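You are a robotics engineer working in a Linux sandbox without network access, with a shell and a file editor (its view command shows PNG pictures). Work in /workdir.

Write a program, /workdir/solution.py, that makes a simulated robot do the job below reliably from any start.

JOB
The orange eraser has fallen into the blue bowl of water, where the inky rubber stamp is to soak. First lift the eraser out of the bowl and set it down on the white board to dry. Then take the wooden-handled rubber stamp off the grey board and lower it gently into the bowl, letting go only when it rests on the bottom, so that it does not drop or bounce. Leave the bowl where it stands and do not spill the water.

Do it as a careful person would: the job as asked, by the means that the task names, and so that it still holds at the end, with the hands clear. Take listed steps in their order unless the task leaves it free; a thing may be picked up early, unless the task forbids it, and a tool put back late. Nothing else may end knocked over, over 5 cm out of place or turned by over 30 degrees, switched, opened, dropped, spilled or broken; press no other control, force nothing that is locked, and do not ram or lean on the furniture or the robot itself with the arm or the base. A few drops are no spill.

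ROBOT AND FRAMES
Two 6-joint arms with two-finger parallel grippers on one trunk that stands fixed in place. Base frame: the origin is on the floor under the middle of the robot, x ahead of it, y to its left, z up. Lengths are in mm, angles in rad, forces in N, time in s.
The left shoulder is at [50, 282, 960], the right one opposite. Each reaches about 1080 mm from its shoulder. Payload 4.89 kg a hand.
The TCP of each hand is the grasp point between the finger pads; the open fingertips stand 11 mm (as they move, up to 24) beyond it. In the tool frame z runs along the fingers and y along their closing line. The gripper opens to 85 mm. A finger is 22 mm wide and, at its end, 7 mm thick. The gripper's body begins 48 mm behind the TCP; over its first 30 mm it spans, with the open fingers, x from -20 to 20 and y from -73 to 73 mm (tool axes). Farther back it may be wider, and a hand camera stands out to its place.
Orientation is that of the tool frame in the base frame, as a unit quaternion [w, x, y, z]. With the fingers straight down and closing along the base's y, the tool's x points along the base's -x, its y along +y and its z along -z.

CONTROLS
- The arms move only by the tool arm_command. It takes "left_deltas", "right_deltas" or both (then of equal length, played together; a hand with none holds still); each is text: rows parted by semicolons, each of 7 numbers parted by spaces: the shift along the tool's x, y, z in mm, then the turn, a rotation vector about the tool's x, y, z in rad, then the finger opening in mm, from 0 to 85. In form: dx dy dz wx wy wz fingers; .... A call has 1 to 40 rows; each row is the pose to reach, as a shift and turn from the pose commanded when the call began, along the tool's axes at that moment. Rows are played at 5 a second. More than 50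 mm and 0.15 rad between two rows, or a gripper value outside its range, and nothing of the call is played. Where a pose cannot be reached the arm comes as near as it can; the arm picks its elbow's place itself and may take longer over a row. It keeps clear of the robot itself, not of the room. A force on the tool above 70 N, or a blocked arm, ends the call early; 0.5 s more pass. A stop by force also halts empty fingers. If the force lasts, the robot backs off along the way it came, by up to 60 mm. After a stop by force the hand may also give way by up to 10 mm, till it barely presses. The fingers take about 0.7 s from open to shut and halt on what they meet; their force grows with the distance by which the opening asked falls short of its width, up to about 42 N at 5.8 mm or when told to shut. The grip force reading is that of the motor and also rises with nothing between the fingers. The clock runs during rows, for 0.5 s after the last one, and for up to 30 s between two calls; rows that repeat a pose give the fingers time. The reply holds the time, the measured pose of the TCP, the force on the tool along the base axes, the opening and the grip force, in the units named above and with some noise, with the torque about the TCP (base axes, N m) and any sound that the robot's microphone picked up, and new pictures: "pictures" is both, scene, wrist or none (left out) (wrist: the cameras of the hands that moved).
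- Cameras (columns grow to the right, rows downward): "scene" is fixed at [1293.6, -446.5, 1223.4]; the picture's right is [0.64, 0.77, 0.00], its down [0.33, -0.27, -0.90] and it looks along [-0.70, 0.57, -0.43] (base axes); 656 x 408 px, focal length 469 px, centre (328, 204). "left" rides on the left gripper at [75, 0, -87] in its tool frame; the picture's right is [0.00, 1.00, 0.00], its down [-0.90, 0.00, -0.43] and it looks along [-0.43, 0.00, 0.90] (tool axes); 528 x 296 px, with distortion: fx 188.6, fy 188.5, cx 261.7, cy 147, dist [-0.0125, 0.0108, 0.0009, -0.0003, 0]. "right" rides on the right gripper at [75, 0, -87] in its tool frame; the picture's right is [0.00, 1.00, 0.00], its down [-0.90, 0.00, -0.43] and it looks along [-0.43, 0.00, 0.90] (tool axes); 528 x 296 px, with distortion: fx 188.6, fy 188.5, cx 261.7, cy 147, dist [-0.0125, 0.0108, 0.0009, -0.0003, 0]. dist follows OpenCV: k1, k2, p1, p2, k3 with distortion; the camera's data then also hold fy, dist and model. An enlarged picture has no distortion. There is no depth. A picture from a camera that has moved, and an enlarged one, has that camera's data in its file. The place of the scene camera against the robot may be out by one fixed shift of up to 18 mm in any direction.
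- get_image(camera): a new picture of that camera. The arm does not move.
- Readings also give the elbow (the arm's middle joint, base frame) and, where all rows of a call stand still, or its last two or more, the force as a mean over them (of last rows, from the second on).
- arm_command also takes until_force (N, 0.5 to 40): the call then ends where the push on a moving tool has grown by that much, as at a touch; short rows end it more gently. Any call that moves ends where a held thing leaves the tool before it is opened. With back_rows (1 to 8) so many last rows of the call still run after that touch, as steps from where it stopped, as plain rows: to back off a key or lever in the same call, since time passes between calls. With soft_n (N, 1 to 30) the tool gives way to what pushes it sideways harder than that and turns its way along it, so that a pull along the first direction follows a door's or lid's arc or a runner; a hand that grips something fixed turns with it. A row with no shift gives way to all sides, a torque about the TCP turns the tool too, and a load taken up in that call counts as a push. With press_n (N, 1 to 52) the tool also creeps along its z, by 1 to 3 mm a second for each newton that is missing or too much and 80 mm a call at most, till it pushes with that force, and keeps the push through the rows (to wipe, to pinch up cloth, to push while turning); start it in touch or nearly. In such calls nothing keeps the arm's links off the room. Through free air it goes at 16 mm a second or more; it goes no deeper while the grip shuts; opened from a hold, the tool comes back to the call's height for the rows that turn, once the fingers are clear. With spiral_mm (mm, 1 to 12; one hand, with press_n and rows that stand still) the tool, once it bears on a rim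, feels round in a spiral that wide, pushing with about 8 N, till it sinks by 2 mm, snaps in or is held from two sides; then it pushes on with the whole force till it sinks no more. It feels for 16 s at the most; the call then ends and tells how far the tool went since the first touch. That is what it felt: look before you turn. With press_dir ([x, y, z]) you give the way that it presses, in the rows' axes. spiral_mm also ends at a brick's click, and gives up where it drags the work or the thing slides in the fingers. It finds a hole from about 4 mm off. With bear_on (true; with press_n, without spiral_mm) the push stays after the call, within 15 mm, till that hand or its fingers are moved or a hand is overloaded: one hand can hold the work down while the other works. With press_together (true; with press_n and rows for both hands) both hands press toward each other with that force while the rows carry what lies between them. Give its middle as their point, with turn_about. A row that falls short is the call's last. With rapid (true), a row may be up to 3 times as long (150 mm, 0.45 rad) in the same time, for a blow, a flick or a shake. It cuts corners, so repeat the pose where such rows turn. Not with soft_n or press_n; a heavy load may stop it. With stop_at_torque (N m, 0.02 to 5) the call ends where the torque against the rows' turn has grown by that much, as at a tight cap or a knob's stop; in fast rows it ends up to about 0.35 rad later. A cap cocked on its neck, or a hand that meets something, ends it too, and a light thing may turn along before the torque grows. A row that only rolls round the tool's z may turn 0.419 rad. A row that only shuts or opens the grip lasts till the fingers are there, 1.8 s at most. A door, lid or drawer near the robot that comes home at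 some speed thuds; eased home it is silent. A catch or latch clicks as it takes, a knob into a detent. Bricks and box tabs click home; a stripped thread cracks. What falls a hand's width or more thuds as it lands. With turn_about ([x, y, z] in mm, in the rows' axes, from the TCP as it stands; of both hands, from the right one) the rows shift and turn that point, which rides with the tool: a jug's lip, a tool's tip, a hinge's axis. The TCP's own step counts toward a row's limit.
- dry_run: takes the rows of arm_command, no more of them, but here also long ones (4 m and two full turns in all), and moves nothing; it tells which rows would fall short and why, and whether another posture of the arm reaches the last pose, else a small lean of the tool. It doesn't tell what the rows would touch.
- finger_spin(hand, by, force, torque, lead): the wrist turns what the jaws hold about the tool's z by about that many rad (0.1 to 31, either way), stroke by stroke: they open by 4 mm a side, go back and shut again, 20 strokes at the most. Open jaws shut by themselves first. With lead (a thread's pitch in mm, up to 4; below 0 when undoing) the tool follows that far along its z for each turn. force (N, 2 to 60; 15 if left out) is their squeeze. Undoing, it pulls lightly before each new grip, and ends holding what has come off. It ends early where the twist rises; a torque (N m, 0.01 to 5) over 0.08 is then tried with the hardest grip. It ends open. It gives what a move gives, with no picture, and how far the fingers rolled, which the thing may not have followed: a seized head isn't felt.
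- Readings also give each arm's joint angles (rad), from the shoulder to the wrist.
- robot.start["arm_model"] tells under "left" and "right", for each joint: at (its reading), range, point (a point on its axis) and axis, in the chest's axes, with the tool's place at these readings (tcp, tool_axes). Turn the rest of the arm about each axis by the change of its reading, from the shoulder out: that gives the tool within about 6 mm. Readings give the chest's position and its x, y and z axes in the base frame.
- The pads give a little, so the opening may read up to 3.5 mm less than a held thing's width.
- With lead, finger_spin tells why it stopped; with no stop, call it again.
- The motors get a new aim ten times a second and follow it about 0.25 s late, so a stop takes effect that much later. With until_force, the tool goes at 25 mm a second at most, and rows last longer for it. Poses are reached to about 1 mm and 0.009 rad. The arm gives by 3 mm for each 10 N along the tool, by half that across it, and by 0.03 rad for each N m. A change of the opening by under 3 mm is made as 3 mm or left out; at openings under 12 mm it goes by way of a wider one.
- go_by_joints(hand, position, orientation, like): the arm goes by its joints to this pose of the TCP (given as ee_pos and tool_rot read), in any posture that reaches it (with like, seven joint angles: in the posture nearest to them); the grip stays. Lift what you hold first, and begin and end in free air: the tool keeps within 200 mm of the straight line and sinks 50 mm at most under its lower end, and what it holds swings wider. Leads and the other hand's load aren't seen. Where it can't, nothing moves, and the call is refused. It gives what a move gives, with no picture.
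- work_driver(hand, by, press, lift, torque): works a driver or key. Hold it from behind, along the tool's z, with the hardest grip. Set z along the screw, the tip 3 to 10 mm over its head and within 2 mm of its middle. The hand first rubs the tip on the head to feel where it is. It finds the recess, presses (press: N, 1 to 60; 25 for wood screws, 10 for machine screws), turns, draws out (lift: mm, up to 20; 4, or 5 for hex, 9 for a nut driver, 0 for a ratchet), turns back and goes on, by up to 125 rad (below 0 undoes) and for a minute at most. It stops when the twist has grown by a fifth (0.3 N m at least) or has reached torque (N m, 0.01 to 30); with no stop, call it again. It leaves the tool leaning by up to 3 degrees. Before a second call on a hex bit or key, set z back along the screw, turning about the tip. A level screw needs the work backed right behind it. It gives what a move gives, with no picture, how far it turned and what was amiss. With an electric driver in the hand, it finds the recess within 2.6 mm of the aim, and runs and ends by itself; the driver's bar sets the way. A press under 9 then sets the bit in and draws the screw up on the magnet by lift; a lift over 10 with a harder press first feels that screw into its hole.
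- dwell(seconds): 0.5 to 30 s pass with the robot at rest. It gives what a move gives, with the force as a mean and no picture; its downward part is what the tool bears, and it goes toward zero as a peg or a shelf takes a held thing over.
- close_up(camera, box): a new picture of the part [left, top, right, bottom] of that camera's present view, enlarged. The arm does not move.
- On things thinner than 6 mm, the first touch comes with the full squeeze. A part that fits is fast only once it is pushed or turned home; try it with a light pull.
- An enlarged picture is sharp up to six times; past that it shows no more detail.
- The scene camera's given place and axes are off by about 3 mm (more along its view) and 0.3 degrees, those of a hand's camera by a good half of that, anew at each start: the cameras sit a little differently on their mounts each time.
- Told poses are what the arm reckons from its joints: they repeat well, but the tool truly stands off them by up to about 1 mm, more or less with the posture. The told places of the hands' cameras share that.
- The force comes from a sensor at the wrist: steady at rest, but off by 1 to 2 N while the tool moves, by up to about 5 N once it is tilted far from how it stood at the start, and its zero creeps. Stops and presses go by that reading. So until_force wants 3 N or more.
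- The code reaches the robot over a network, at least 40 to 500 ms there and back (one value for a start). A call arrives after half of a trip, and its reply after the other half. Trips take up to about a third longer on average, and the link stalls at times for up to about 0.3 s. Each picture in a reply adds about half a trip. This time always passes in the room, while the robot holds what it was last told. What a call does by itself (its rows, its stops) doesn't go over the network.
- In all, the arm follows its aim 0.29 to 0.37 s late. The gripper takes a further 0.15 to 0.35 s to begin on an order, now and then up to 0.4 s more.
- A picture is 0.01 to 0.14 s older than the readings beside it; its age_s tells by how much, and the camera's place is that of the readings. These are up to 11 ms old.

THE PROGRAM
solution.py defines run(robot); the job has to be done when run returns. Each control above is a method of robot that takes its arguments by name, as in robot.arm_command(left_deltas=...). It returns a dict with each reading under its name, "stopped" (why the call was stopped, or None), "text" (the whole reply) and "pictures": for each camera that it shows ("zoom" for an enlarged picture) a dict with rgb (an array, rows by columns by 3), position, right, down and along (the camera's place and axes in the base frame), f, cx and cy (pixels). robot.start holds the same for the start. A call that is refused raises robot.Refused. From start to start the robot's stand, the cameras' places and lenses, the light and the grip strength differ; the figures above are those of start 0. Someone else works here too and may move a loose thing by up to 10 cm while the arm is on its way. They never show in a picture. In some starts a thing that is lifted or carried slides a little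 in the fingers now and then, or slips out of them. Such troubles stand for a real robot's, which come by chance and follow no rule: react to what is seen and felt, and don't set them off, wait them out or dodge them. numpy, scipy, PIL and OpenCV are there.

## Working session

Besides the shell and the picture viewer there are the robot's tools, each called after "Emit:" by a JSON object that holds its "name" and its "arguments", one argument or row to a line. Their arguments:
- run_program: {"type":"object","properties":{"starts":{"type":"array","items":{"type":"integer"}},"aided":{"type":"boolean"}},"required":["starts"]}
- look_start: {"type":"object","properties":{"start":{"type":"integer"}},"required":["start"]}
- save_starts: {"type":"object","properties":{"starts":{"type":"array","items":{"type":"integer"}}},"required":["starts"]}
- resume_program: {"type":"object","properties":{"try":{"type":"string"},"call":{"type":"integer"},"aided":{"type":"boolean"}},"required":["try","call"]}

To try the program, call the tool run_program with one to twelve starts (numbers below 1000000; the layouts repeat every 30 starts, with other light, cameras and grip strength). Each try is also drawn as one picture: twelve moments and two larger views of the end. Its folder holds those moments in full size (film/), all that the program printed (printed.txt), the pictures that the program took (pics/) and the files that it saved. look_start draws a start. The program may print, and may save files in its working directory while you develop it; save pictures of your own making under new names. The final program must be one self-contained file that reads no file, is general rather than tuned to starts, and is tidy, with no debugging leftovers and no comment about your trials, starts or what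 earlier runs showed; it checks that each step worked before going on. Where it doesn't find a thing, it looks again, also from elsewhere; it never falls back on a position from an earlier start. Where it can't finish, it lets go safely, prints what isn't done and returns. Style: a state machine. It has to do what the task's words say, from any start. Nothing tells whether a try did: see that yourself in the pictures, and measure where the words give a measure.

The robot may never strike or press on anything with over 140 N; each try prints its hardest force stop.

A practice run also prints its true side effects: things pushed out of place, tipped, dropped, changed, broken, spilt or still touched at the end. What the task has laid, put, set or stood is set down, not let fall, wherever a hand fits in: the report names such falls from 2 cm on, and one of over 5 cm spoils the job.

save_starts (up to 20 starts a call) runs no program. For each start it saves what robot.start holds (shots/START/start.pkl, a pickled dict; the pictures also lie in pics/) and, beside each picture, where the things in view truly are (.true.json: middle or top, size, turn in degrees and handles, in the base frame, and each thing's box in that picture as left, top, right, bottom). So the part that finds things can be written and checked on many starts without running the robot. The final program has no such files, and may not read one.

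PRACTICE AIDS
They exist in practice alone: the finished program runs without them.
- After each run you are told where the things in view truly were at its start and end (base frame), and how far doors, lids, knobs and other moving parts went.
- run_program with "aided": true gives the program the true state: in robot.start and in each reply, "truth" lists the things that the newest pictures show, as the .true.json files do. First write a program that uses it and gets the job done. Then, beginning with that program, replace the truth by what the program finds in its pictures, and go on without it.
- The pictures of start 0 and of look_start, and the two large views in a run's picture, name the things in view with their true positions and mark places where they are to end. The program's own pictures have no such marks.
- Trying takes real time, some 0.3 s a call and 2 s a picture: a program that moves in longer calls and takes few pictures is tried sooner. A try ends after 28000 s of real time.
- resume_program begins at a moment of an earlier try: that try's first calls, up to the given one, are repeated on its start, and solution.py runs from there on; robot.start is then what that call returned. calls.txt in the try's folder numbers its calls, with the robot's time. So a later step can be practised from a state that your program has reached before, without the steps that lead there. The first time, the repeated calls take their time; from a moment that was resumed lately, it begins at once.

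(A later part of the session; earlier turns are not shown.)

Emit:
{"name": "run_program", "arguments": {
  "starts": [0],
  "aided": true
}}

```text
start 0: the program ran to its end; ended at 18 s after 16 calls; force stops 0; side effects: none; picture: runs/002_start0/film.png
truly, at the start (base frame, mm): white mount board top [845.0, -150.0, 762.0], turned -90.0 degrees; rubber stamp middle [845.0, 270.0, 801.0], turned -90.0 degrees; bowl of water middle [845.0, 50.0, 794.0], turned -90.0 degrees; grey mount board middle [845.0, 270.0, 761.0], turned -90.0 degrees
truly, at the end (base frame, mm): white mount board top [845.0, -150.0, 762.0], turned -90.0 degrees; rubber stamp middle [845.0, 270.0, 801.0], turned -90.0 degrees; bowl of water middle [845.0, 50.0, 794.0], turned -90.0 degrees; white mount board middle [845.0, -150.0, 761.0], turned -90.0 degrees; grey mount board middle [845.0, 270.0, 761.0], turned -90.0 degrees; cap of the green marker middle [1026.0, 259.0, 790.0], turned -179.0 degrees; cap of the blue marker middle [1044.0, 260.0, 790.0], turned 0.0 degrees; cap of the orange marker middle [1062.0, 260.0, 790.0], turned 1.0 degrees; tuck flap of the marker box middle [1110.0, 212.0, 788.0], turned to 94.0 degrees (shut 0.0, open 90.0); cap of the purple marker middle [1082.0, 260.0, 790.0], turned -179.0 degrees; painted red card middle [1150.0, 132.0, 782.0], its own corners [[1078.0, 231.0, 781.0], [1080.0, 31.0, 781.0], [1222.0, 32.0, 781.0], [1220.0, 232.0, 781.0]], 100% lying open; lid of the marker box middle [1110.0, 229.0, 784.0], turned to 74.0 degrees (shut 0.0, open 180.0); green marker middle [1025.0, 310.0, 789.0], turned -179.0 degrees; cap of the brown marker middle [1100.0, 261.0, 790.0], turned 0.0 degrees; quilt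 page of the glue book middle [1157.0, 137.0, 781.0], turned to -0.0 degrees (shut 0.0, open 180.0); second page of the glue book middle [1157.0, 137.0, 780.0], turned to -0.0 degrees (shut 0.0, open 180.0)
truly, parts that move: tuck flap of the marker box turns from 0 (shut) to 90 (open) degrees: 94 at the start, 94 to 94 on the way, 94 at the end; lid of the marker box turns from 0 (shut) to 180 (open) degrees: 74 at the start, 74 to 74 on the way, 74 at the end; quilt page of the glue book turns from 0 (shut) to 180 (open) degrees: -0 at the start, -0 to -0 on the way, -0 at the end; second page of the glue book turns from 0 (shut) to 180 (open) degrees: -0 at the start, -0 to -0 on the way, -0 at the end
aw': -90.0, 'tilt': 0, 'foot_top_z': [760.0, 828.0]}, {'name': 'white mount board', 'centre': [845.0, -150.0, 761.0], 'size': [125.0, 85.0, 2.0], 'yaw': -90.0, 'tilt': 0, 'foot_top_z': [760.0, 762.0]}, {'name': 'grey mount board', 'centre': [845.0, 270.0, 761.0], 'size': [150.0, 105.0, 2.0], 'yaw': -90.0, 'tilt': 0, 'foot_top_z': [760.0, 762.0]}, {'name': 'cap of the green marker', 'centre': [1026.0, 259.0, 790.0], 'size': [16.0, 16.0, 42.0], 'yaw': -179.0, 'tilt': 90, 'foot_top_z': [779.0, 800.0]}, {'name': 'cap of the blue marker', 'centre': [1044.0, 260.0, 790.0], 'size': [16.0, 16.0, 42.0], 'yaw': 0.0, 'tilt': 89, 'foot_top_z': [779.0, 802.0]}, {'name': 'cap of the orange marker', 'centre': [1062.0, 260.0, 790.0], 'size': [16.0, 16.0, 42.0], 'yaw': 1.0, 'tilt': 90, 'foot_top_z': [779.0, 800.0]}, {'name': 'tuck flap of the marker box', 'centre': [1110.0, 212.0, 788.0], 'moves': 'turns', 'axis': [1.0, 0.02, 0.0], 'pivot': [1110.0, 220.0, 787.0], 'now': 94.0, 'shut_open': [0.0, 90.0]}, {'name': 'cap of the purple marker', 'centre': [1082.0, 260.0, 790.0], 'size':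 [16.0, 16.0, 42.0], 'yaw': -179.0, 'tilt': 90, 'foot_top_z': [779.0, 800.0]}, {'name': 'painted red card', 'centre': [1150.0, 132.0, 782.0], 'corners': [[1222.0, 32.0, 781.0], [1220.0, 232.0, 781.0], [1078.0, 231.0, 781.0], [1080.0, 31.0, 781.0]], 'top_z': 784.0, 'own_corners': [[1078.0, 231.0, 781.0], [1080.0, 31.0, 781.0], [1222.0, 32.0, 781.0], [1220.0, 232.0, 781.0]], 'lies_open': 1.0}, {'name': 'lid of the marker box', 'centre': [1110.0, 229.0, 784.0], 'moves': 'turns', 'axis': [1.0, 0.02, 0.0], 'pivot': [1110.0, 238.0, 781.0], 'now': 74.0, 'shut_open': [0.0, 180.0]}, {'name': 'green marker', 'centre': [1025.0, 310.0, 789.0], 'size': [15.0, 15.0, 129.0], 'yaw': -179.0, 'tilt': 90, 'foot_top_z': [779.0, 799.0]}, {'name': 'cap of the brown marker', 'centre': [1100.0, 261.0, 790.0], 'size': [16.0, 16.0, 42.0], 'yaw': 0.0, 'tilt': 89, 'foot_top_z': [779.0, 802.0]}, {'name': 'quilt page of the glue book', 'centre': [1157.0, 137.0, 781.0], 'handles': [[1159.0, 30.0, 781.0]], 'moves': 'turns', 'axis': [-1.0, -0.02, 0.0], 'pivot': [1154.0, 253.0, 781.0], 'now': -0.0, 'shut_open': [0.0, 180.0]}, {'name': 'second page of the glue book', 'centre': [1157.0, 137.0, 780.0], 'handles': [[1159.0, 30.0, 780.0]], 'moves': 'turns', 'axis': [-1.0, -0.02, 0.0], 'pivot': [1154.0, 253.0, 781.0], 'now': -0.0, 'shut_open': [0.0, 180.0]}]
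right [845.  50. 950.] -> [841.3, 47.9, 892.7] [0.1, 0.0, -0.2] 50.4 None 17.4
```

```bash
cd /workdir; ls runs/002_start0 runs/002_start0/pics runs/002_start0/film; cut -c1-1200 runs/002_start0/printed.txt; cat runs/002_start0/calls.txt | cut -c1-200
```

```text
runs/002_start0:
calls.txt
film
film.png
pics
printed.txt
solution.py

runs/002_start0/film:
00_0s.png
01_0s.png
02_6s.png
03_6s.png
04_6s.png
05_12s.png
06_12s.png
07_16s.png
08_16s.png
09_16s.png
10_18s.png
11_18s.png

runs/002_start0/pics:
000_left.json
000_left.png
000_right.json
000_right.png
000_scene.json
000_scene.png
001_right.json
001_right.png
002_left.json
002_left.png
003_zoom.json
003_zoom.png
005_left.json
005_left.png
007_zoom.json
007_zoom.png
008_left.json
008_left.png
009_zoom.json
009_zoom.png
011_right.json
011_right.png
013_zoom.json
013_zoom.png
014_right.json
014_right.png
014_scene.json
014_scene.png
015_zoom.json
015_zoom.png
016_zoom.json
016_zoom.png
017_zoom.json
017_zoom.png
['Refused', 'start']
right [ 740 -150 1050] -> [740.0, -149.4, 1049.6] [0.1, 0.8, -0.4] 85.1 None 1.9
time: 1.9
left_ee_pos: [601.1, 244.3, 1084.3]
left_tool_rot: [0.0, 0.0, 1.0, 0.0]
left_contact_force: [-0.3, 0.0, -0.5]
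left_wrist_torque: [0.0, -0.03, 0.0]
left_grip_width: 85.1
left_gripper_force: 0.0
left_joint angles: [0.077, 0.152, 0.0, 1.557, 1.709, 1.571, 0.077]
left_elbow: [124.0, 408.0, 1379.9]
right_ee_pos: [740.0, -149.4, 1049.6]
right_tool_rot: [-0.001, 0.001, 1.0, 0.001]
right_contact_force: [0.1, 0.8, -0.4]
right_wrist_torque: [-0.12, 0.01, 0.0]
right_grip_width: 85.1
right_gripper_force: 0.0
right_joint angles: [0.194, 0.569, 0.0, 1.07, 1.637, 1.569, 0.195]
right_elbow: [283.0, -369.2, 1317.9]
right joints allow a turn about the tool's z of: [2.793, -3.142]
chest position: [0.2, -0.1, 959.8]
chest axes: [[1.0, 0.0001, 0.0], [-0.0001, 1.0, 0.0], [0.0, 0.0, 1.0]]
[{'name': 'white mount board', 'top': [845.0, -150.0, 762.0], 'size': [125.0, 85.0], 'yaw': -90.0}, {'name': 'rubber stamp', 'centre': [845.0, 270.0, 801.0], 'size': [62.0, 32.0, 78.0], 'yaw': -90.0, 'tilt': 0, 'foot_top_z': [762.0, 840.0], 'handles': [[845.0, 270.0, 823.0]]}, {'name': 'bowl of water', 'centre': [845.0, 50.0, 794.0], 'size': [150.0, 148.0, 68.0], 'yaw': -90.0, 'tilt': 0, 'foot_top_z': [760.0, 828.0]}, {'name': 'white mount board', 'centre': [845.0, -150.0, 761.0], 'size': [125.0, 85.0, 2.0], 'yaw': -90.0, 'tilt': 0, 'foot_top_z': [760.0, 762.0]}, {'name': 'blue paper tape', 'centre': [865.0, -300.0, 767.0], 'size': [44.0, 44.0, 15.0], 'yaw': -90.0, 'tilt': 0, 'foot_top_z': [760.0, 775.0]}, {'name': 'grey mount board', 'centre': [845.0, 270.0, 761.0], 'size': [150.0, 105.0, 2.0], 'yaw': -90.0, 'tilt': 0, 'foot_top_z': [760.0, 762.0]}]
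left [ 740  200 1050] -> [739.8, 199.9, 1049.9] [-0.8, -0.1, 0.1] 85.1 None 3.8
dict_keys(['stopped', 'text', '1.99 times; it has an f, cx and cy of its own', 'truth', 'pictures']) {'position': array([ 664.9,  200.5, 1136.4]), 'right': array([4.e-04, 1.e+00, 2.e-04]), 'down': array([ 9.033e-01, -5.000e-04,  4.292e-01]), 'along': array([ 0.4292,  0.    , -0.9033]), 'f': 375.6, 'cx': 259.2, 'cy': 146.4, 'age_s': 0.031, 'rgb': (296, 528, 3)}
1.99 times; it has an f, cx and cy of its own
{'stopped': None, 'text': 'right hand would fall short: row 1 (row 1: joint 3 at its end (1 is at the shoulder); short by 179.0 mm and 0.0 rad; no clear posture reaches the last pose from here)', 'right hand would fall short': 'row 1 (row 1: joint 3 at its end (1 is at the shoulder); short by 179.0 mm and 0.0 rad; no clear posture reaches the last pose from here)', 'truth': [{'name': 'white mount board', 'top': [845.0, -150.0, 762.0], 'size': [125.0, 85.0], 'yaw': -90.0}, {'name': 'rubber stamp', 'centre': [845.0, 270.0, 801.0], 'size': [62.0, 32.0, 78.0], 'yaw': -90.0, 'tilt': 0, 'foot_top_z': [762.0, 840.0], 'handles': [[845.0, 270.0, 823.0]]}, {'name': 'bowl of water', 'centre': [845.0, 50.0, 794.0], 'size': [150.0, 148.0, 68.0], 'yaw': -90.0, 'tilt': 0, 'foot_top_z': [760.0, 828.0]}, {'name': 'white mount board', 'centre': [845.0, -150.0, 761.0], 'size': [125.0, 85.0, 2.0], 'yaw': -90.0, 'tilt': 0, 'foot_top_z': [760.0, 762.0]}, {'name': 'grey mount board', 'centre': [845.0, 270.0, 761.0], 'size': [150.0, 105.0, 2.0], 'yaw': -90.0, 'tilt': 0, 'foot_top_z': [760.0, 762.0]}, {'name': 'blue paper tape', 'centre': [865.0, -300.0, 767.0], 'size': [44.0, 44.0, 15.0], 'yaw': -90.0, 't
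left [805. 290. 930.] -> [805.6, 290.2, 930.3] [0.1, -0.3, 0.0] 85.1 None 5.8
left [725. 270. 850.] -> [724.9, 270.6, 849.7] [-0.4, -0.8, 0.7] 85.1 None 7.9
left [ 700  300 1050] -> [699.5, 300.1, 1049.9] [-0.4, -0.6, -0.2] 85.1 None 10.0
right [825.  50. 930.] -> [823.9, 50.3, 929.1] [-0.1, 0.3, 0.0] 85.1 None 12.3
[{'name': 'white mount board', 'top': [845.0, -150.0, 762.0], 'size': [125.0, 85.0], 'yaw': -90.0}, {'name': 'rubber stamp', 'centre': [845.0, 270.0, 801.0], 'size': [62.0, 32.0, 78.0], 'yaw': -90.0, 'tilt': 0, 'foot_top_z': [762.0, 840.0], 'handles': [[845.0, 270.0, 823.0]]}, {'name': 'bowl of water', 'centre': [845.0, 50.0, 794.0], 'size': [150.0, 148.0, 68.0], 'yaw': -90.0, 'tilt': 0, 'foot_top_z': [760.0, 828.0]}, {'name': 'white mount board', 'centre': [845.0, -150.0, 761.0], 'size': [125.0, 85.0, 2.0], 'yaw': -90.0, 'tilt': 0, 'foot_top_z': [760.0, 762.0]}, {'name': 'grey mount board', 'centre': [845.0, 270.0, 761.0], 'size': [150.0, 105.0, 2.0], 'yaw': -90.0, 'tilt': 0, 'foot_top_z': [760.0, 762.0]}, {'name': 'cap of the green marker', 'centre': [1026.0, 259.0, 790.0], 'size': [16.0, 16.0, 42.0], 'yaw': -179.0, 'tilt': 90, 'foot_top_z': [779.0, 800.0]}, {'name': 'cap of the blue marker', 'centre': [1044.0, 260.0, 790.0], 'size': [16.0, 16.0, 42.0], 'yaw': 0.0, 'tilt': 89, 'foot_top_z': [779.0, 802.0]}, {'name': 'cap of the orange marker', 'centre': [1062.0, 260.0, 790.0], 'size': [16.0, 16.0, 42.0], 'yaw': 1.0, 'tilt': 90, 'foot_top_z': [779.0, 800.0]}, {'name': 'cap of the 
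right [845.  50. 880.] -> [842.0, 48.6, 881.1] [-0.1, 0.1, 0.9] 50.4 None 16.1
[{'name': 'white mount board', 'top': [845.0, -150.0, 762.0], 'size': [125.0, 85.0], 'yaw': -90.0}, {'name': 'rubber stamp', 'centre': [845.0, 270.0, 801.0], 'size': [62.0, 32.0, 78.0], 'yaw': -90.0, 'tilt': 0, 'foot_top_z': [762.0, 840.0], 'handles': [[845.0, 270.0, 823.0]]}, {'name': 'bowl of water', 'centre': [845.0, 50.0, 794.0], 'size': [150.0, 148.0, 68.0], 'yaw': -90.0, 'tilt': 0, 'foot_top_z': [760.0, 828.0]}, {'name': 'white mount board', 'centre': [845.0, -150.0, 761.0], 'size': [125.0, 85.0, 2.0], 'yaw': -90.0, 'tilt': 0, 'foot_top_z': [760.0, 762.0]}, {'name': 'grey mount board', 'centre': [845.0, 270.0, 761.0], 'size': [150.0, 105.0, 2.0], 'yaw': -90.0, 'tilt': 0, 'foot_top_z': [760.0, 762.0]}, {'name': 'cap of the green marker', 'centre': [1026.0, 259.0, 790.0], 'size': [16.0, 16.0, 42.0], 'yaw': -179.0, 'tilt': 90, 'foot_top_z': [779.0, 800.0]}, {'name': 'cap of the blue marker', 'centre': [1044.0, 260.0, 790.0], 'size': [16.0, 16.0, 42.0], 'yaw': 0.0, 'tilt': 89, 'foot_top_z': [779.0, 802.0]}, {'name': 'cap of the orange marker', 'centre': [1062.0, 260.0, 790.0], 'size': [16.0, 16.0, 42.0], 'yaw': 1.0, 'tilt': 90, 'foot_top_z': [779.0, 800.0]}, {'name': 'tuck flap o
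right [845.  50. 950.] -> [841.3, 47.9, 892.7] [0.1, 0.0, -0.2] 50.4 None 17.4
1 1.9 s arm_command
2 3.8 s arm_command
3 3.9 s close_up
4 4.0 s dry_run
5 5.8 s arm_command
6 5.8 s close_up
7 7.9 s arm_command
8 8.0 s close_up
9 10.0 s arm_command
10 12.3 s arm_command
11 12.5 s close_up
12 16.1 s arm_command
13 16.2 s close_up
14 16.3 s close_up
15 16.4 s close_up
16 17.4 s arm_command
```

View /workdir/runs/002_start0/film.png

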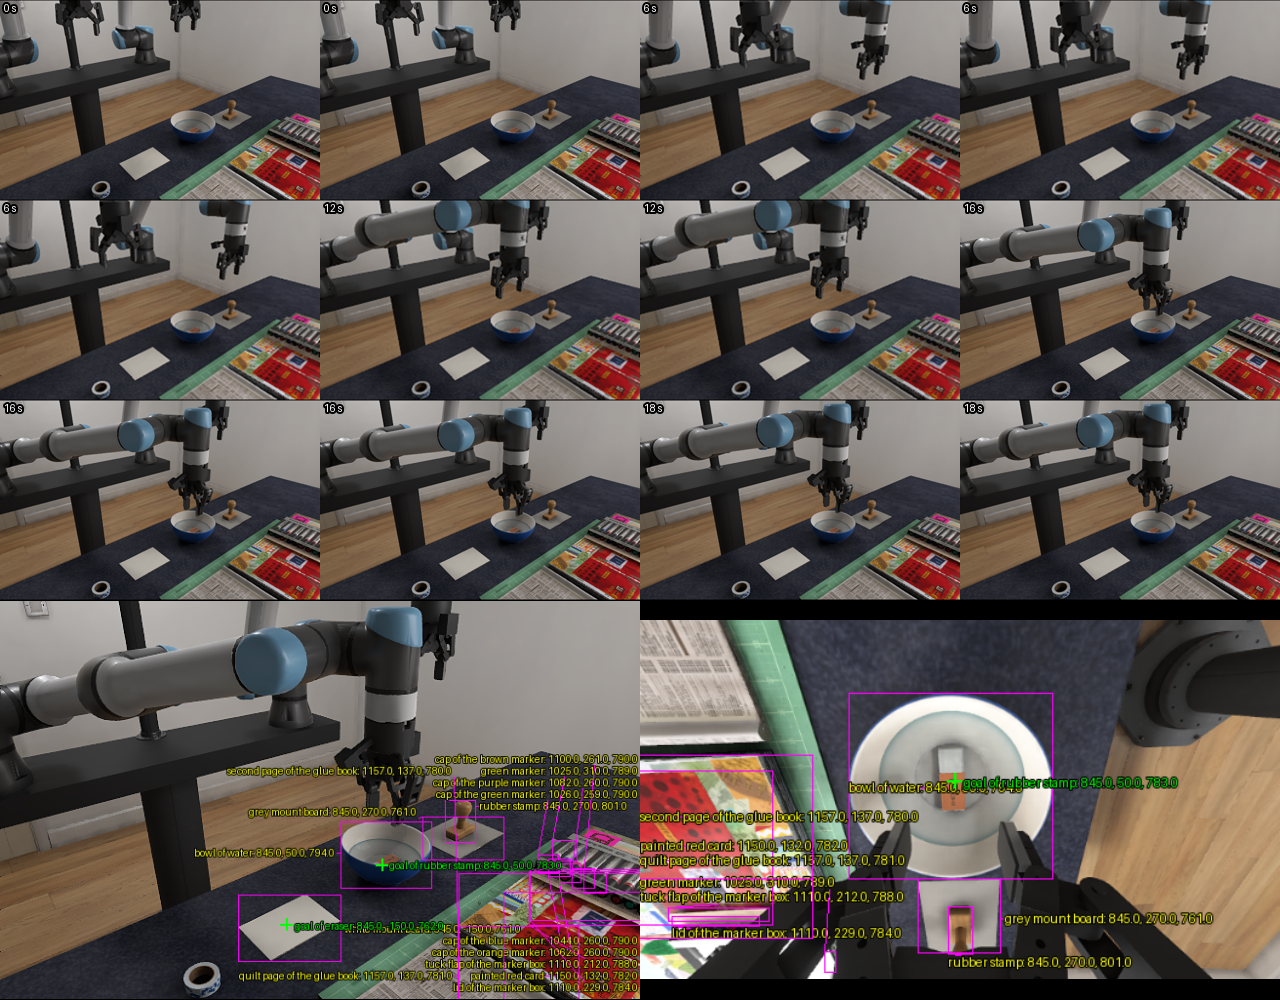

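```bash
cd /workdir; cat > mont.py <<'E'
import sys, numpy as np, cv2
from PIL import Image
def mont(files,out,cols=2,w=660,h=370):
    ims=[]
    for f in files:
        im=np.array(Image.open(f).convert('RGB')) if isinstance(f,str) else f
        s=min(w/im.shape[1],h/im.shape[0]); im=cv2.resize(im,None,fx=s,fy=s,interpolation=cv2.INTER_CUBIC)
        c=np.zeros((h,w,3),np.uint8); c[:min(h,im.shape[0]),:min(w,im.shape[1])]=im[:h,:w]
        if isinstance(f,str): cv2.putText(c,'/'.join(f.split('/')[-3::2]),(5,14),0,0.45,(255,255,0),1)
        ims.append(c)
    while len(ims)%cols: ims.append(ims[0]*0)
    Image.fromarray(np.vstack([np.hstack(ims[i:i+cols]) for i in range(0,len(ims),cols)])).save(out)
if __name__=='__main__':
    cols=int(sys.argv[2]); mont(sys.argv[3:],sys.argv[1],cols,1320//cols,740//cols)
E
P=runs/002_start0/pics; python3 mont.py /tmp/a.png 2 $P/001_right.png $P/002_left.png $P/003_zoom.png $P/005_left.png $P/007_zoom.png $P/009_zoom.png;  python3 mont.py /tmp/b.png 2 $P/011_right.png $P/013_zoom.png $P/014_right.png $P/015_zoom.png $P/016_zoom.png $P/017_zoom.png; cat $P/007_zoom.json; file $P/*zoom.png
```

```text
{"position": [730.8, 290.8, 1016.8], "right": [0.0002, 1.0, -0.0012], "down": [0.9027, 0.0004, 0.4303], "along": [0.4303, -0.0012, -0.9027], "f": 347.9, "cx": 274.4, "cy": 142.7, "age_s": 0.026}bash: file: command not found
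```

View /tmp/a.png

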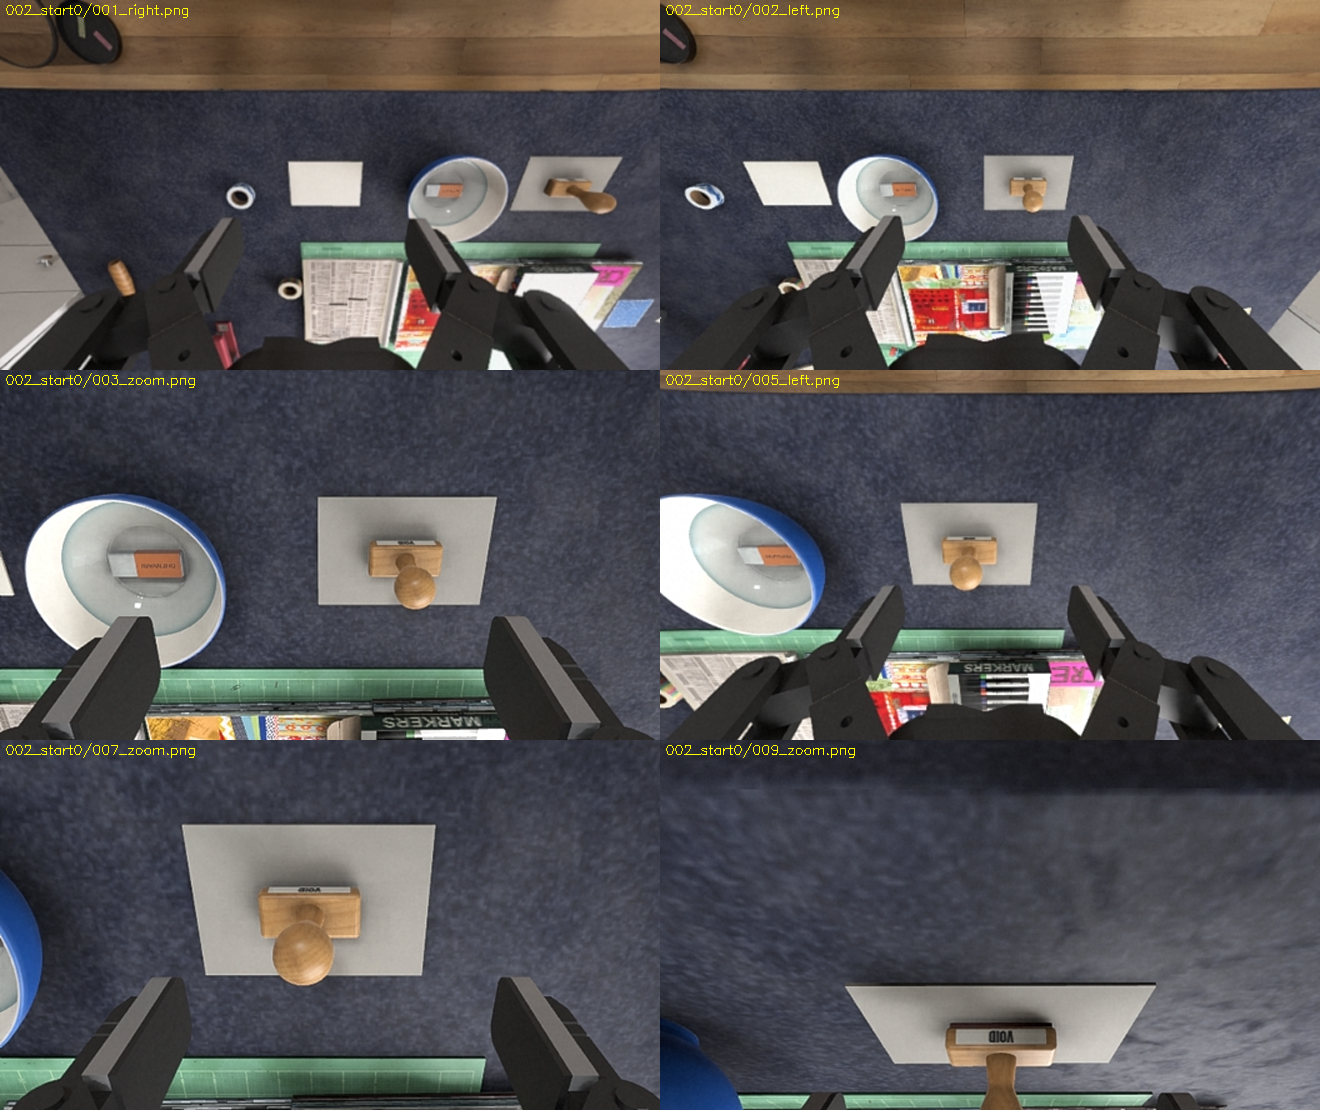

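View /tmp/b.png

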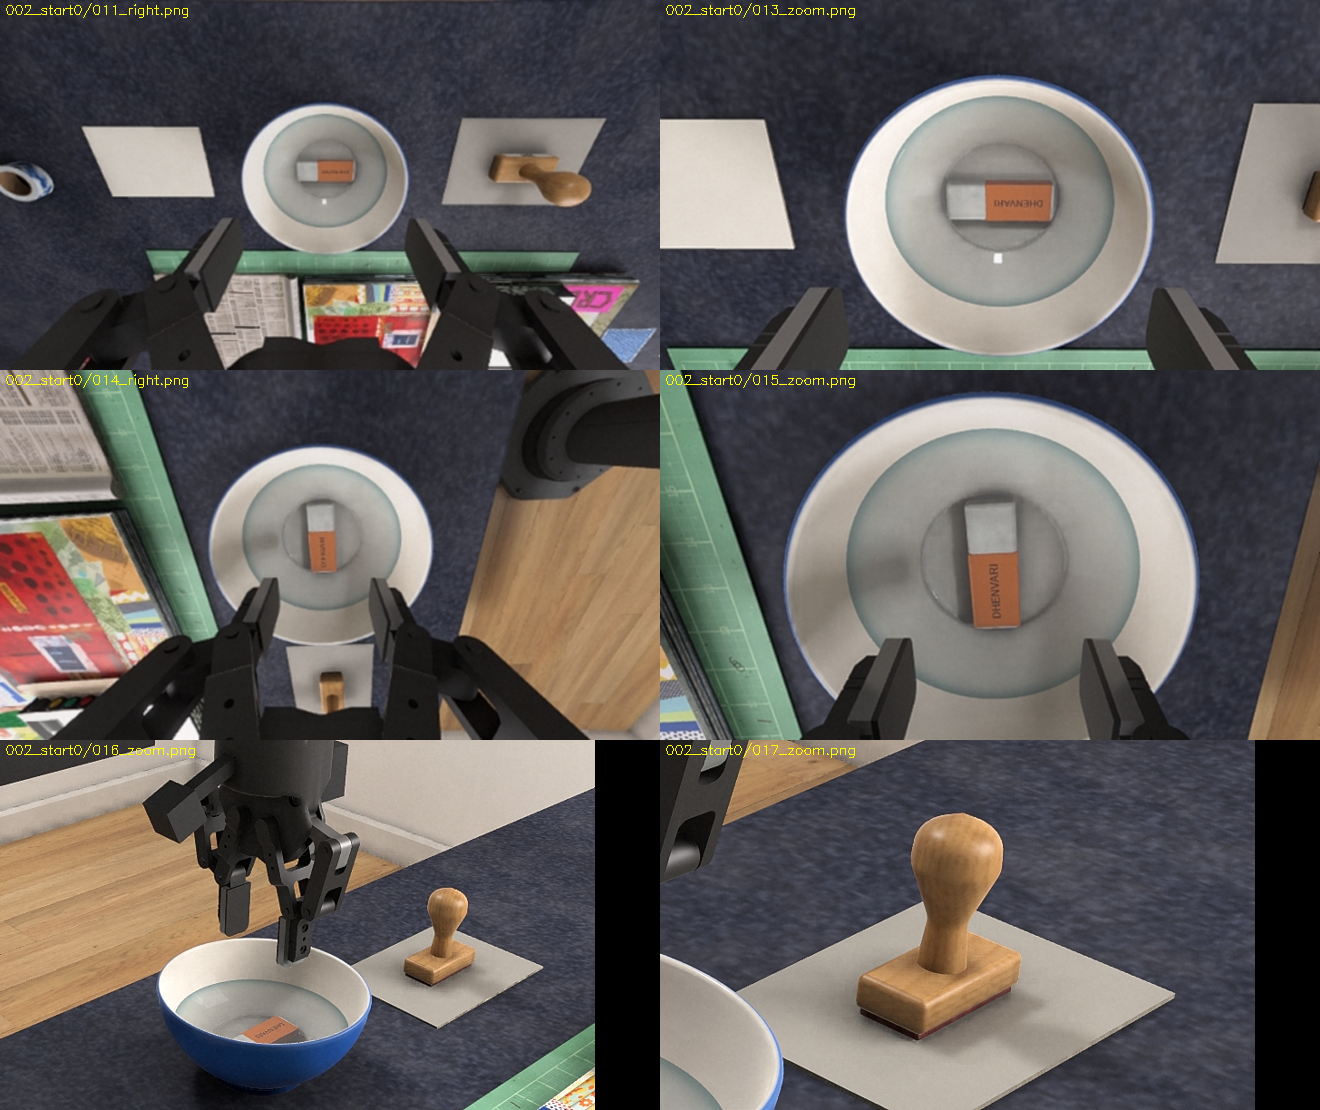

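```bash
cd /workdir; cat > geo.py <<'E'
import json, numpy as np, cv2
from PIL import Image
def load(path):
    d=json.load(open(path+'.json')); d={k:(np.array(v) if isinstance(v,list) else v) for k,v in d.items()}
    d['rgb']=np.array(Image.open(path+'.png').convert('RGB')); return d
def proj(c,P):
    P=np.asarray(P,float)-c['position']; z=P@c['along']; x=P@c['right']/z; y=P@c['down']/z
    if 'dist' in c:
        k1,k2,p1,p2,k3=c['dist']; r2=x*x+y*y; g=1+k1*r2+k2*r2**2+k3*r2**3
        x,y=x*g+2*p1*x*y+p2*(r2+2*x*x), y*g+p1*(r2+2*y*y)+2*p2*x*y
    return np.stack([c['cx']+c['f']*x,c['cy']+c.get('fy',c['f'])*y],-1)
def ortho(c,o,a,b,na,nb,res):
    i,j=np.mgrid[-na:na+1,-nb:nb+1]
    P=np.array(o)+i[...,None]*res*np.array(a)+j[...,None]*res*np.array(b)
    uv=proj(c,P).astype(np.float32)
    return cv2.remap(c['rgb'],uv[...,0],uv[...,1],cv2.INTER_CUBIC)
def grid(im,na,nb,res,every=10):
    im=im.copy(); k=int(round(every/res))
    for i in range(na%k,2*na+1,k): im[i,::3]=(0,255,0) if i!=na else (255,0,0)
    for j in range(nb%k,2*nb+1,k): im[::3,j]=(0,255,0) if j!=nb else (255,0,0)
    return im
E
python3 - <<'E'
from geo import *
P='runs/002_start0/pics/'
rows=[]
for z in (776,781,786):
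    rows.append(np.hstack([grid(ortho(load(P+n),[845,50,z],[1,0,0],[0,1,0],120,160,0.25),120,160,0.25) for n in ('003_zoom','013_zoom','015_zoom','005_left')]))
Image.fromarray(np.vstack(rows)).save('/tmp/a.png')
c=load(P+'017_zoom'); v=np.array([845,270,0])-c['position']; v[2]=0; v/=np.linalg.norm(v)
im=grid(ortho(c,[845,270,800],[0,0,-1],[v[1],-v[0],0],300,300,1/6),300,300,1/6)
c=load(P+'016_zoom'); 
im2=grid(ortho(load(P+'015_zoom'),[845,50,828],[1,0,0],[0,1,0],300,300,1/3),300,300,1/3)
Image.fromarray(np.hstack([im,im2])).save('/tmp/b.png')
E
```

```text
(no output)
```

View /tmp/a.png

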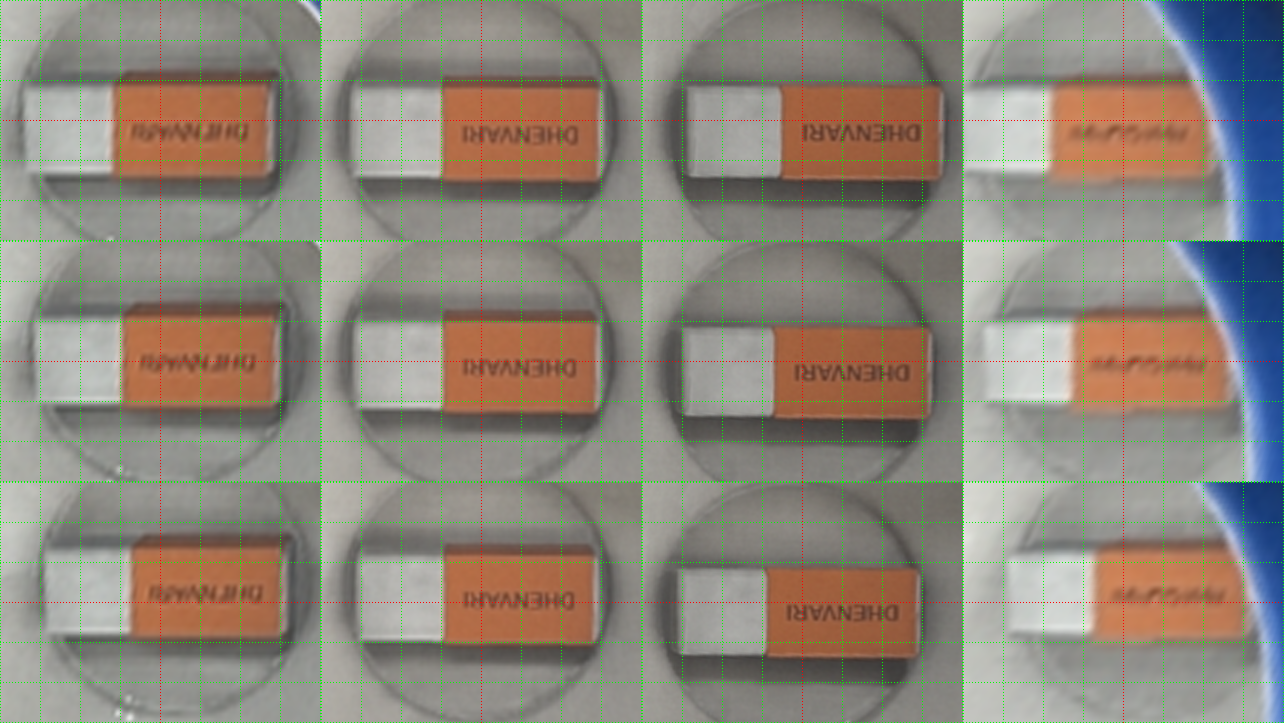

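View /tmp/b.png

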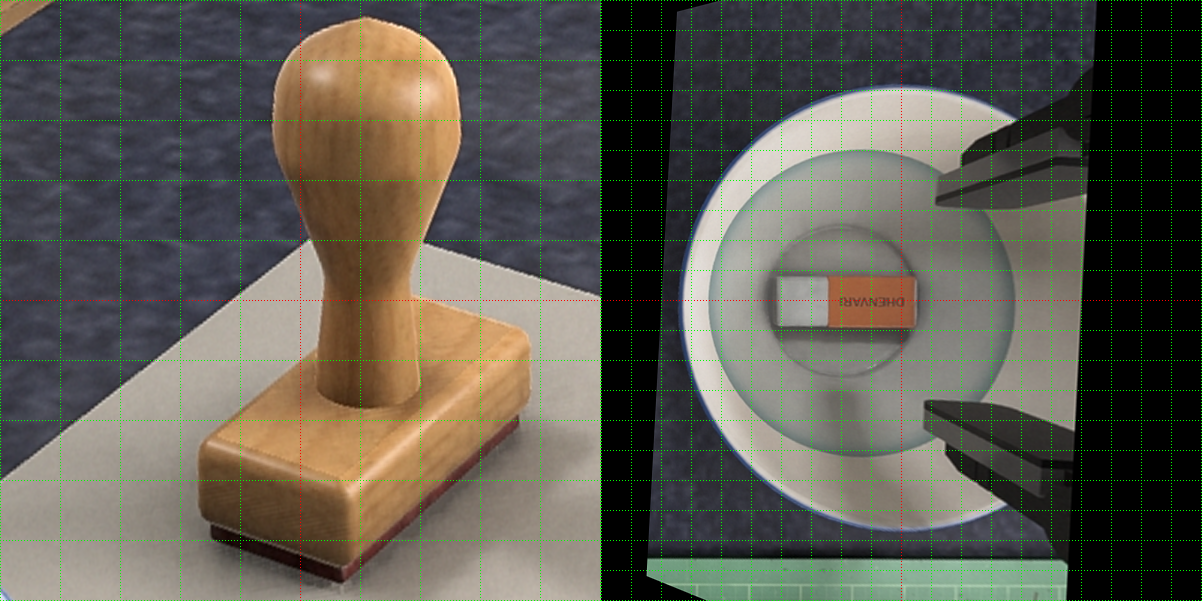

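```bash
cd /workdir; cat > solution.py <<'E'
import numpy as np, json
from scipy.spatial.transform import Rotation as Rot

def rotq(q): return Rot.from_quat([q[1],q[2],q[3],q[0]]).as_matrix()
DOWN=np.diag([-1.,1,-1])
def ori(yaw,pitch=0,roll=0):
    return Rot.from_euler('ZYX',[yaw,-pitch,roll]).as_matrix()@DOWN
def stretch(h,p,R):
    s=1 if h=='left' else -1
    z=R[:,2]; W=np.array(p)-242*z-[60,420*s,960]
    az=np.arctan2(W[1],W[0])+s*np.arcsin(134/np.hypot(W[0],W[1]))
    u=np.array([np.cos(az),np.sin(az),0]); n=np.array([-u[1],u[0],0])
    a=np.cross(z,n); a/=np.linalg.norm(a)
    w=W-100*a
    return np.hypot(w@u,w[2])
class A:
    def __init__(s,robot): s.robot=robot; s.r=robot.start; s.g={'left':85,'right':85}; s.T={}; s.n=0
    def pose(s,h): return np.array(s.r[h+'_ee_pos']),rotq(s.r[h+'_tool_rot'])
    def truth(s,r):
        for t in r.get('truth',[]):
            if 'centre' in t and any(k in t['name'] for k in ('bowl','stamp','board','eraser')):
                if t['name'] not in s.T or t['centre']!=s.T[t['name']]['centre']: print('   TRUE',t)
                s.T[t['name']]=t
            elif 'top' in t and t['name'] not in s.T: s.T[t['name']]=dict(t,centre=t['top'])
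    def c(s,n): return np.array([v for k,v in s.T.items() if n in k][0]['centre'])
    def move(s,h,p=None,R=None,g=None,step=30,ease=True,**kw):
        p0,R0=s.pose(h)
        R=R0 if R is None else R; p=p0 if p is None else p
        g0=s.g[h]
        if g is not None: s.g[h]=g
        d=R0.T@(np.array(p,float)-p0); w=Rot.from_matrix(R0.T@R).as_rotvec()
        n=max(1,np.linalg.norm(d)/step,np.linalg.norm(w)/0.09)
        n=int(min(40,np.ceil(n)+(1 if ease else 0)))
        t=np.arange(1,n+1)/n
        if ease: t=t*t*(3-2*t)
        rows=[np.r_[d*k,w*k,s.g[h]] for k in t]
        s.r=s.robot.arm_command(**{h+'_deltas':';'.join(' '.join('%.4f'%v for v in r) for r in rows)},**kw)
        print(s.r['time'],h,np.round(p,1),'->',s.r[h+'_ee_pos'],s.r[h+'_contact_force'],s.r[h+'_grip_width'],s.r[h+'_gripper_force'],s.r['stopped'],round(stretch(h,p,R)),{k:v for k,v in s.r.items() if not k.startswith(('left','right','chest')) and k not in('text','truth','pictures','time','stopped')})
        s.truth(s.r)
        return s.r
    def dwell(s,h,t=0.5):
        s.r=s.robot.dwell(seconds=t); print('dwell',s.r[h+'_ee_pos'],s.r[h+'_contact_force'],s.r[h+'_grip_width'],[k for k in s.r if 'force' in k])
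def run(robot):
    a=A(robot); a.truth(robot.start)
    a.move('right',[740,-180,1060],ori(0,0.25),pictures='wrist')
    a.move('left',[740,180,1060],ori(0,0.25),pictures='wrist')
    a.move('left',[550,350,1100],ori(0))
    h='right'; b=a.c('bowl'); b[2]=0
    best=min(((p*p+4*r*r,p,r) for p in np.arange(0,.5,.02) for r in np.arange(-.3,.3,.02) if all(stretch(h,b+[0,0,z],ori(np.pi/2,p,r))<800 for z in (797,885))))
    print(best); R=ori(np.pi/2,best[1],best[2]); R0=ori(np.pi/2,best[1],0)
    a.move(h,b+[-30,-40,950],R,g=42,pictures='wrist')
    b=a.c('bowl'); b[2]=0
    tip=R[:,2]*22
    a.move(h,b+[0,0,850]-tip,R,pictures='wrist')
    b=a.c('bowl'); b[2]=0
    a.move(h,b+[0,0,790]-tip,R,step=5,until_force=5,pictures='wrist')
    r=a.move(h,b+[0,0,765]-tip,R,step=1,ease=False,until_force=3)
    a.dwell(h)
    a.move(h,a.pose(h)[0]+[0,0,2.5],pictures='wrist')
    a.move(h,g=0,ease=False,pictures='both')
    a.move(h,a.pose(h)[0]+[0,0,78],step=8,pictures='wrist')
    w=a.c('white'); w[2]=0
    a.move(h,w+[0,0,850]-tip,R0,step=15,pictures='wrist')
    w=a.c('white'); w[2]=0
    a.move(h,w+[0,0,785]-tip,R0,step=8,pictures='wrist')
    a.move(h,w+[0,0,755]-tip,R0,step=1,ease=False,until_force=3)
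    a.dwell(h)
    a.move(h,g=42,ease=False)
    a.move(h,a.pose(h)[0]+[0,0,100],step=15,pictures='wrist')
    a.move(h,[550,-350,1100],ori(0))
    h='left'; s=a.c('stamp'); s[2]=0; b=a.c('bowl'); b[2]=0
    yaw=np.arctan2(b[1]-420,b[0]-60)+0.14
    p=min(p for p in np.arange(0,.6,.02) if all(stretch(h,q,ori(yaw,p))<800 for q in (b+[0,0,915],s+[0,0,915])))
    R=ori(yaw,p); print(yaw,p)
    a.move(h,s+[-30,0,960],R,g=70,pictures='wrist')
    s=a.c('stamp'); s[2]=0
    a.move(h,s+[0,0,875],R,pictures='wrist')
    s=a.c('stamp'); s[2]=0
    a.move(h,s+[0,0,826],R,step=5,until_force=5,pictures='wrist')
    a.move(h,g=0,ease=False)
    a.move(h,a.pose(h)[0]+[0,0,85],step=10,pictures='wrist')
    b=a.c('bowl'); b[2]=0
    a.move(h,b+[0,0,911],R,step=15,pictures='wrist')
    robot.close_up(camera=h,box=[156,100,368,220])
    b=a.c('bowl'); b[2]=0
    a.move(h,b+[0,0,855],R,step=5,until_force=5,pictures='wrist')
    a.move(h,b+[0,0,825],R,step=1,ease=False,until_force=3)
    a.dwell(h)
    a.move(h,g=60,ease=False,pictures='wrist')
    a.move(h,a.pose(h)[0]+[0,0,60],step=10,pictures='wrist')
    a.move(h,b+[-60,60,960],pictures='wrist')
    a.move(h,[550,350,1100],ori(0))
E
```

```text
(no output)
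```

Emit:
{"name": "run_program", "arguments": {
  "starts": [2],
  "aided": true
}}

```text
start 2: the program ran to its end; ended at 88 s after 32 calls; force stops 0; side effects: none; picture: runs/003_start2/film.png
truly, at the start (base frame, mm): white mount board top [895.0, -200.0, 762.0], turned -90.0 degrees; rubber stamp middle [895.0, 220.0, 801.0], turned -90.0 degrees; bowl of water middle [895.0, 0.0, 794.0], turned -90.0 degrees
truly, at the end (base frame, mm): eraser middle [893.0, -200.0, 768.0], turned -90.0 degrees; white mount board top [895.0, -200.0, 762.0], turned -90.0 degrees; rubber stamp middle [895.0, 1.0, 807.0], turned -90.0 degrees; bowl of water middle [895.0, 0.0, 794.0], turned -90.0 degrees
truly, parts that move: tuck flap of the marker box turns from 0 (shut) to 90 (open) degrees: 94 at the start, 94 to 94 on the way, 94 at the end; quilt page of the glue book turns from 0 (shut) to 180 (open) degrees: -0 at the start, -0 to -0 on the way, -0 at the end; second page of the glue book turns from 0 (shut) to 180 (open) degrees: -0 at the start, -0 to -0 on the way, -0 at the end; lid of the marker box turns from 0 (shut) to 180 (open) degrees: 74 at the start, 74 to 74 on the way, 74 at the end; third page of the glue book turns from 0 (shut) to 180 (open) degrees: -0 at the start, -0 to -0 on the way, -0 at the end; front half of the glue book turns from 180 (shut) to 0 (open) degrees: -0 at the start, -0 to -0 on the way, -0 at the end
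 [865.0, 219.7, 959.9] [0.2, -0.1, 0.4] 70.4 0.2 None 706 {}
56.0 left [895. 220. 875.] -> [895.2, 218.9, 874.7] [0.3, -0.9, 0.3] 70.4 0.0 None 714 {}
59.2 left [895. 220. 826.] -> [894.9, 219.9, 826.1] [-0.2, -0.4, 0.5] 70.4 0.1 None 706 {}
60.8 left [894.9 219.9 826.1] -> [894.7, 220.7, 826.2] [0.7, -0.1, 0.1] 31.4 27.1 None 705 {}
   TRUE {'name': 'rubber stamp', 'centre': [895.0, 221.0, 801.0], 'size': [62.0, 32.0, 78.0], 'yaw': -90.0, 'tilt': 0, 'foot_top_z': [762.0, 840.0], 'handles': [[895.0, 221.0, 823.0]]}
63.5 left [894.7 220.7 911.2] -> [894.9, 220.1, 911.2] [0.7, 0.3, -0.4] 31.4 26.6 None 721 {}
   TRUE {'name': 'rubber stamp', 'centre': [895.0, 221.0, 886.0], 'size': [62.0, 32.0, 78.0], 'yaw': -90.0, 'tilt': 0, 'foot_top_z': [847.0, 925.0], 'handles': [[895.0, 221.0, 908.0]]}
67.5 left [895.   0. 911.] -> [894.3, -0.1, 910.5] [0.9, 0.8, 0.0] 31.4 27.0 None 797 {}
   TRUE {'name': 'rubber stamp', 'centre': [895.0, 1.0, 885.0], 'size': [62.0, 32.0, 78.0], 'yaw': -90.0, 'tilt': 0, 'foot_top_z': [846.0, 924.0], 'handles': [[895.0, 1.0, 907.0]]}
71.3 left [895.   0. 855.] -> [895.1, 0.0, 855.4] [0.4, -0.2, 0.2] 31.4 27.5 None 787 {}
   TRUE {'name': 'rubber stamp', 'centre': [896.0, 1.0, 830.0], 'size': [62.0, 32.0, 78.0], 'yaw': -90.0, 'tilt': 0, 'foot_top_z': [791.0, 869.0], 'handles': [[896.0, 1.0, 852.0]]}
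77.3 left [895.   0. 825.] -> [894.9, -0.2, 832.8] [0.8, -0.7, 0.7] 31.4 27.3 stopped in row 27 (left hand): the force on the tool changed by as much as was asked; the commanded pose now lies on the row's line, as far along as the tool got 783 {'stopped in row 27 (left hand)': "the force on the tool changed by as much as was asked; the commanded pose now lies on the row's line, as far along as the tool got"}
   TRUE {'name': 'rubber stamp', 'centre': [895.0, 1.0, 807.0], 'size': [62.0, 32.0, 78.0], 'yaw': -90.0, 'tilt': 0, 'foot_top_z': [768.0, 846.0], 'handles': [[895.0, 0.0, 829.0]]}
dwell [894.6, 0.3, 833.1] [0.7, -1.8, 0.9] 31.4 ['left_contact_force', 'left_mean force', 'left_gripper_force', 'right_contact_force', 'right_mean force', 'right_gripper_force']
79.9 left [8.946e+02 3.000e-01 8.331e+02] -> [894.6, 0.3, 833.1] [1.0, -0.9, -0.4] 60.5 0.1 None 785 {}
82.3 left [8.946e+02 3.000e-01 8.931e+02] -> [894.7, 0.4, 892.8] [0.4, -0.4, -0.2] 60.5 0.0 None 794 {}
84.0 left [835.  60. 960.] -> [834.7, 60.8, 959.5] [0.7, -0.5, -0.1] 60.5 0.0 None 732 {}
88.0 left [ 550  350 1100] -> [550.6, 350.0, 1099.7] [0.9, 0.1, -0.3] 60.5 0.0 None 536 {}
```

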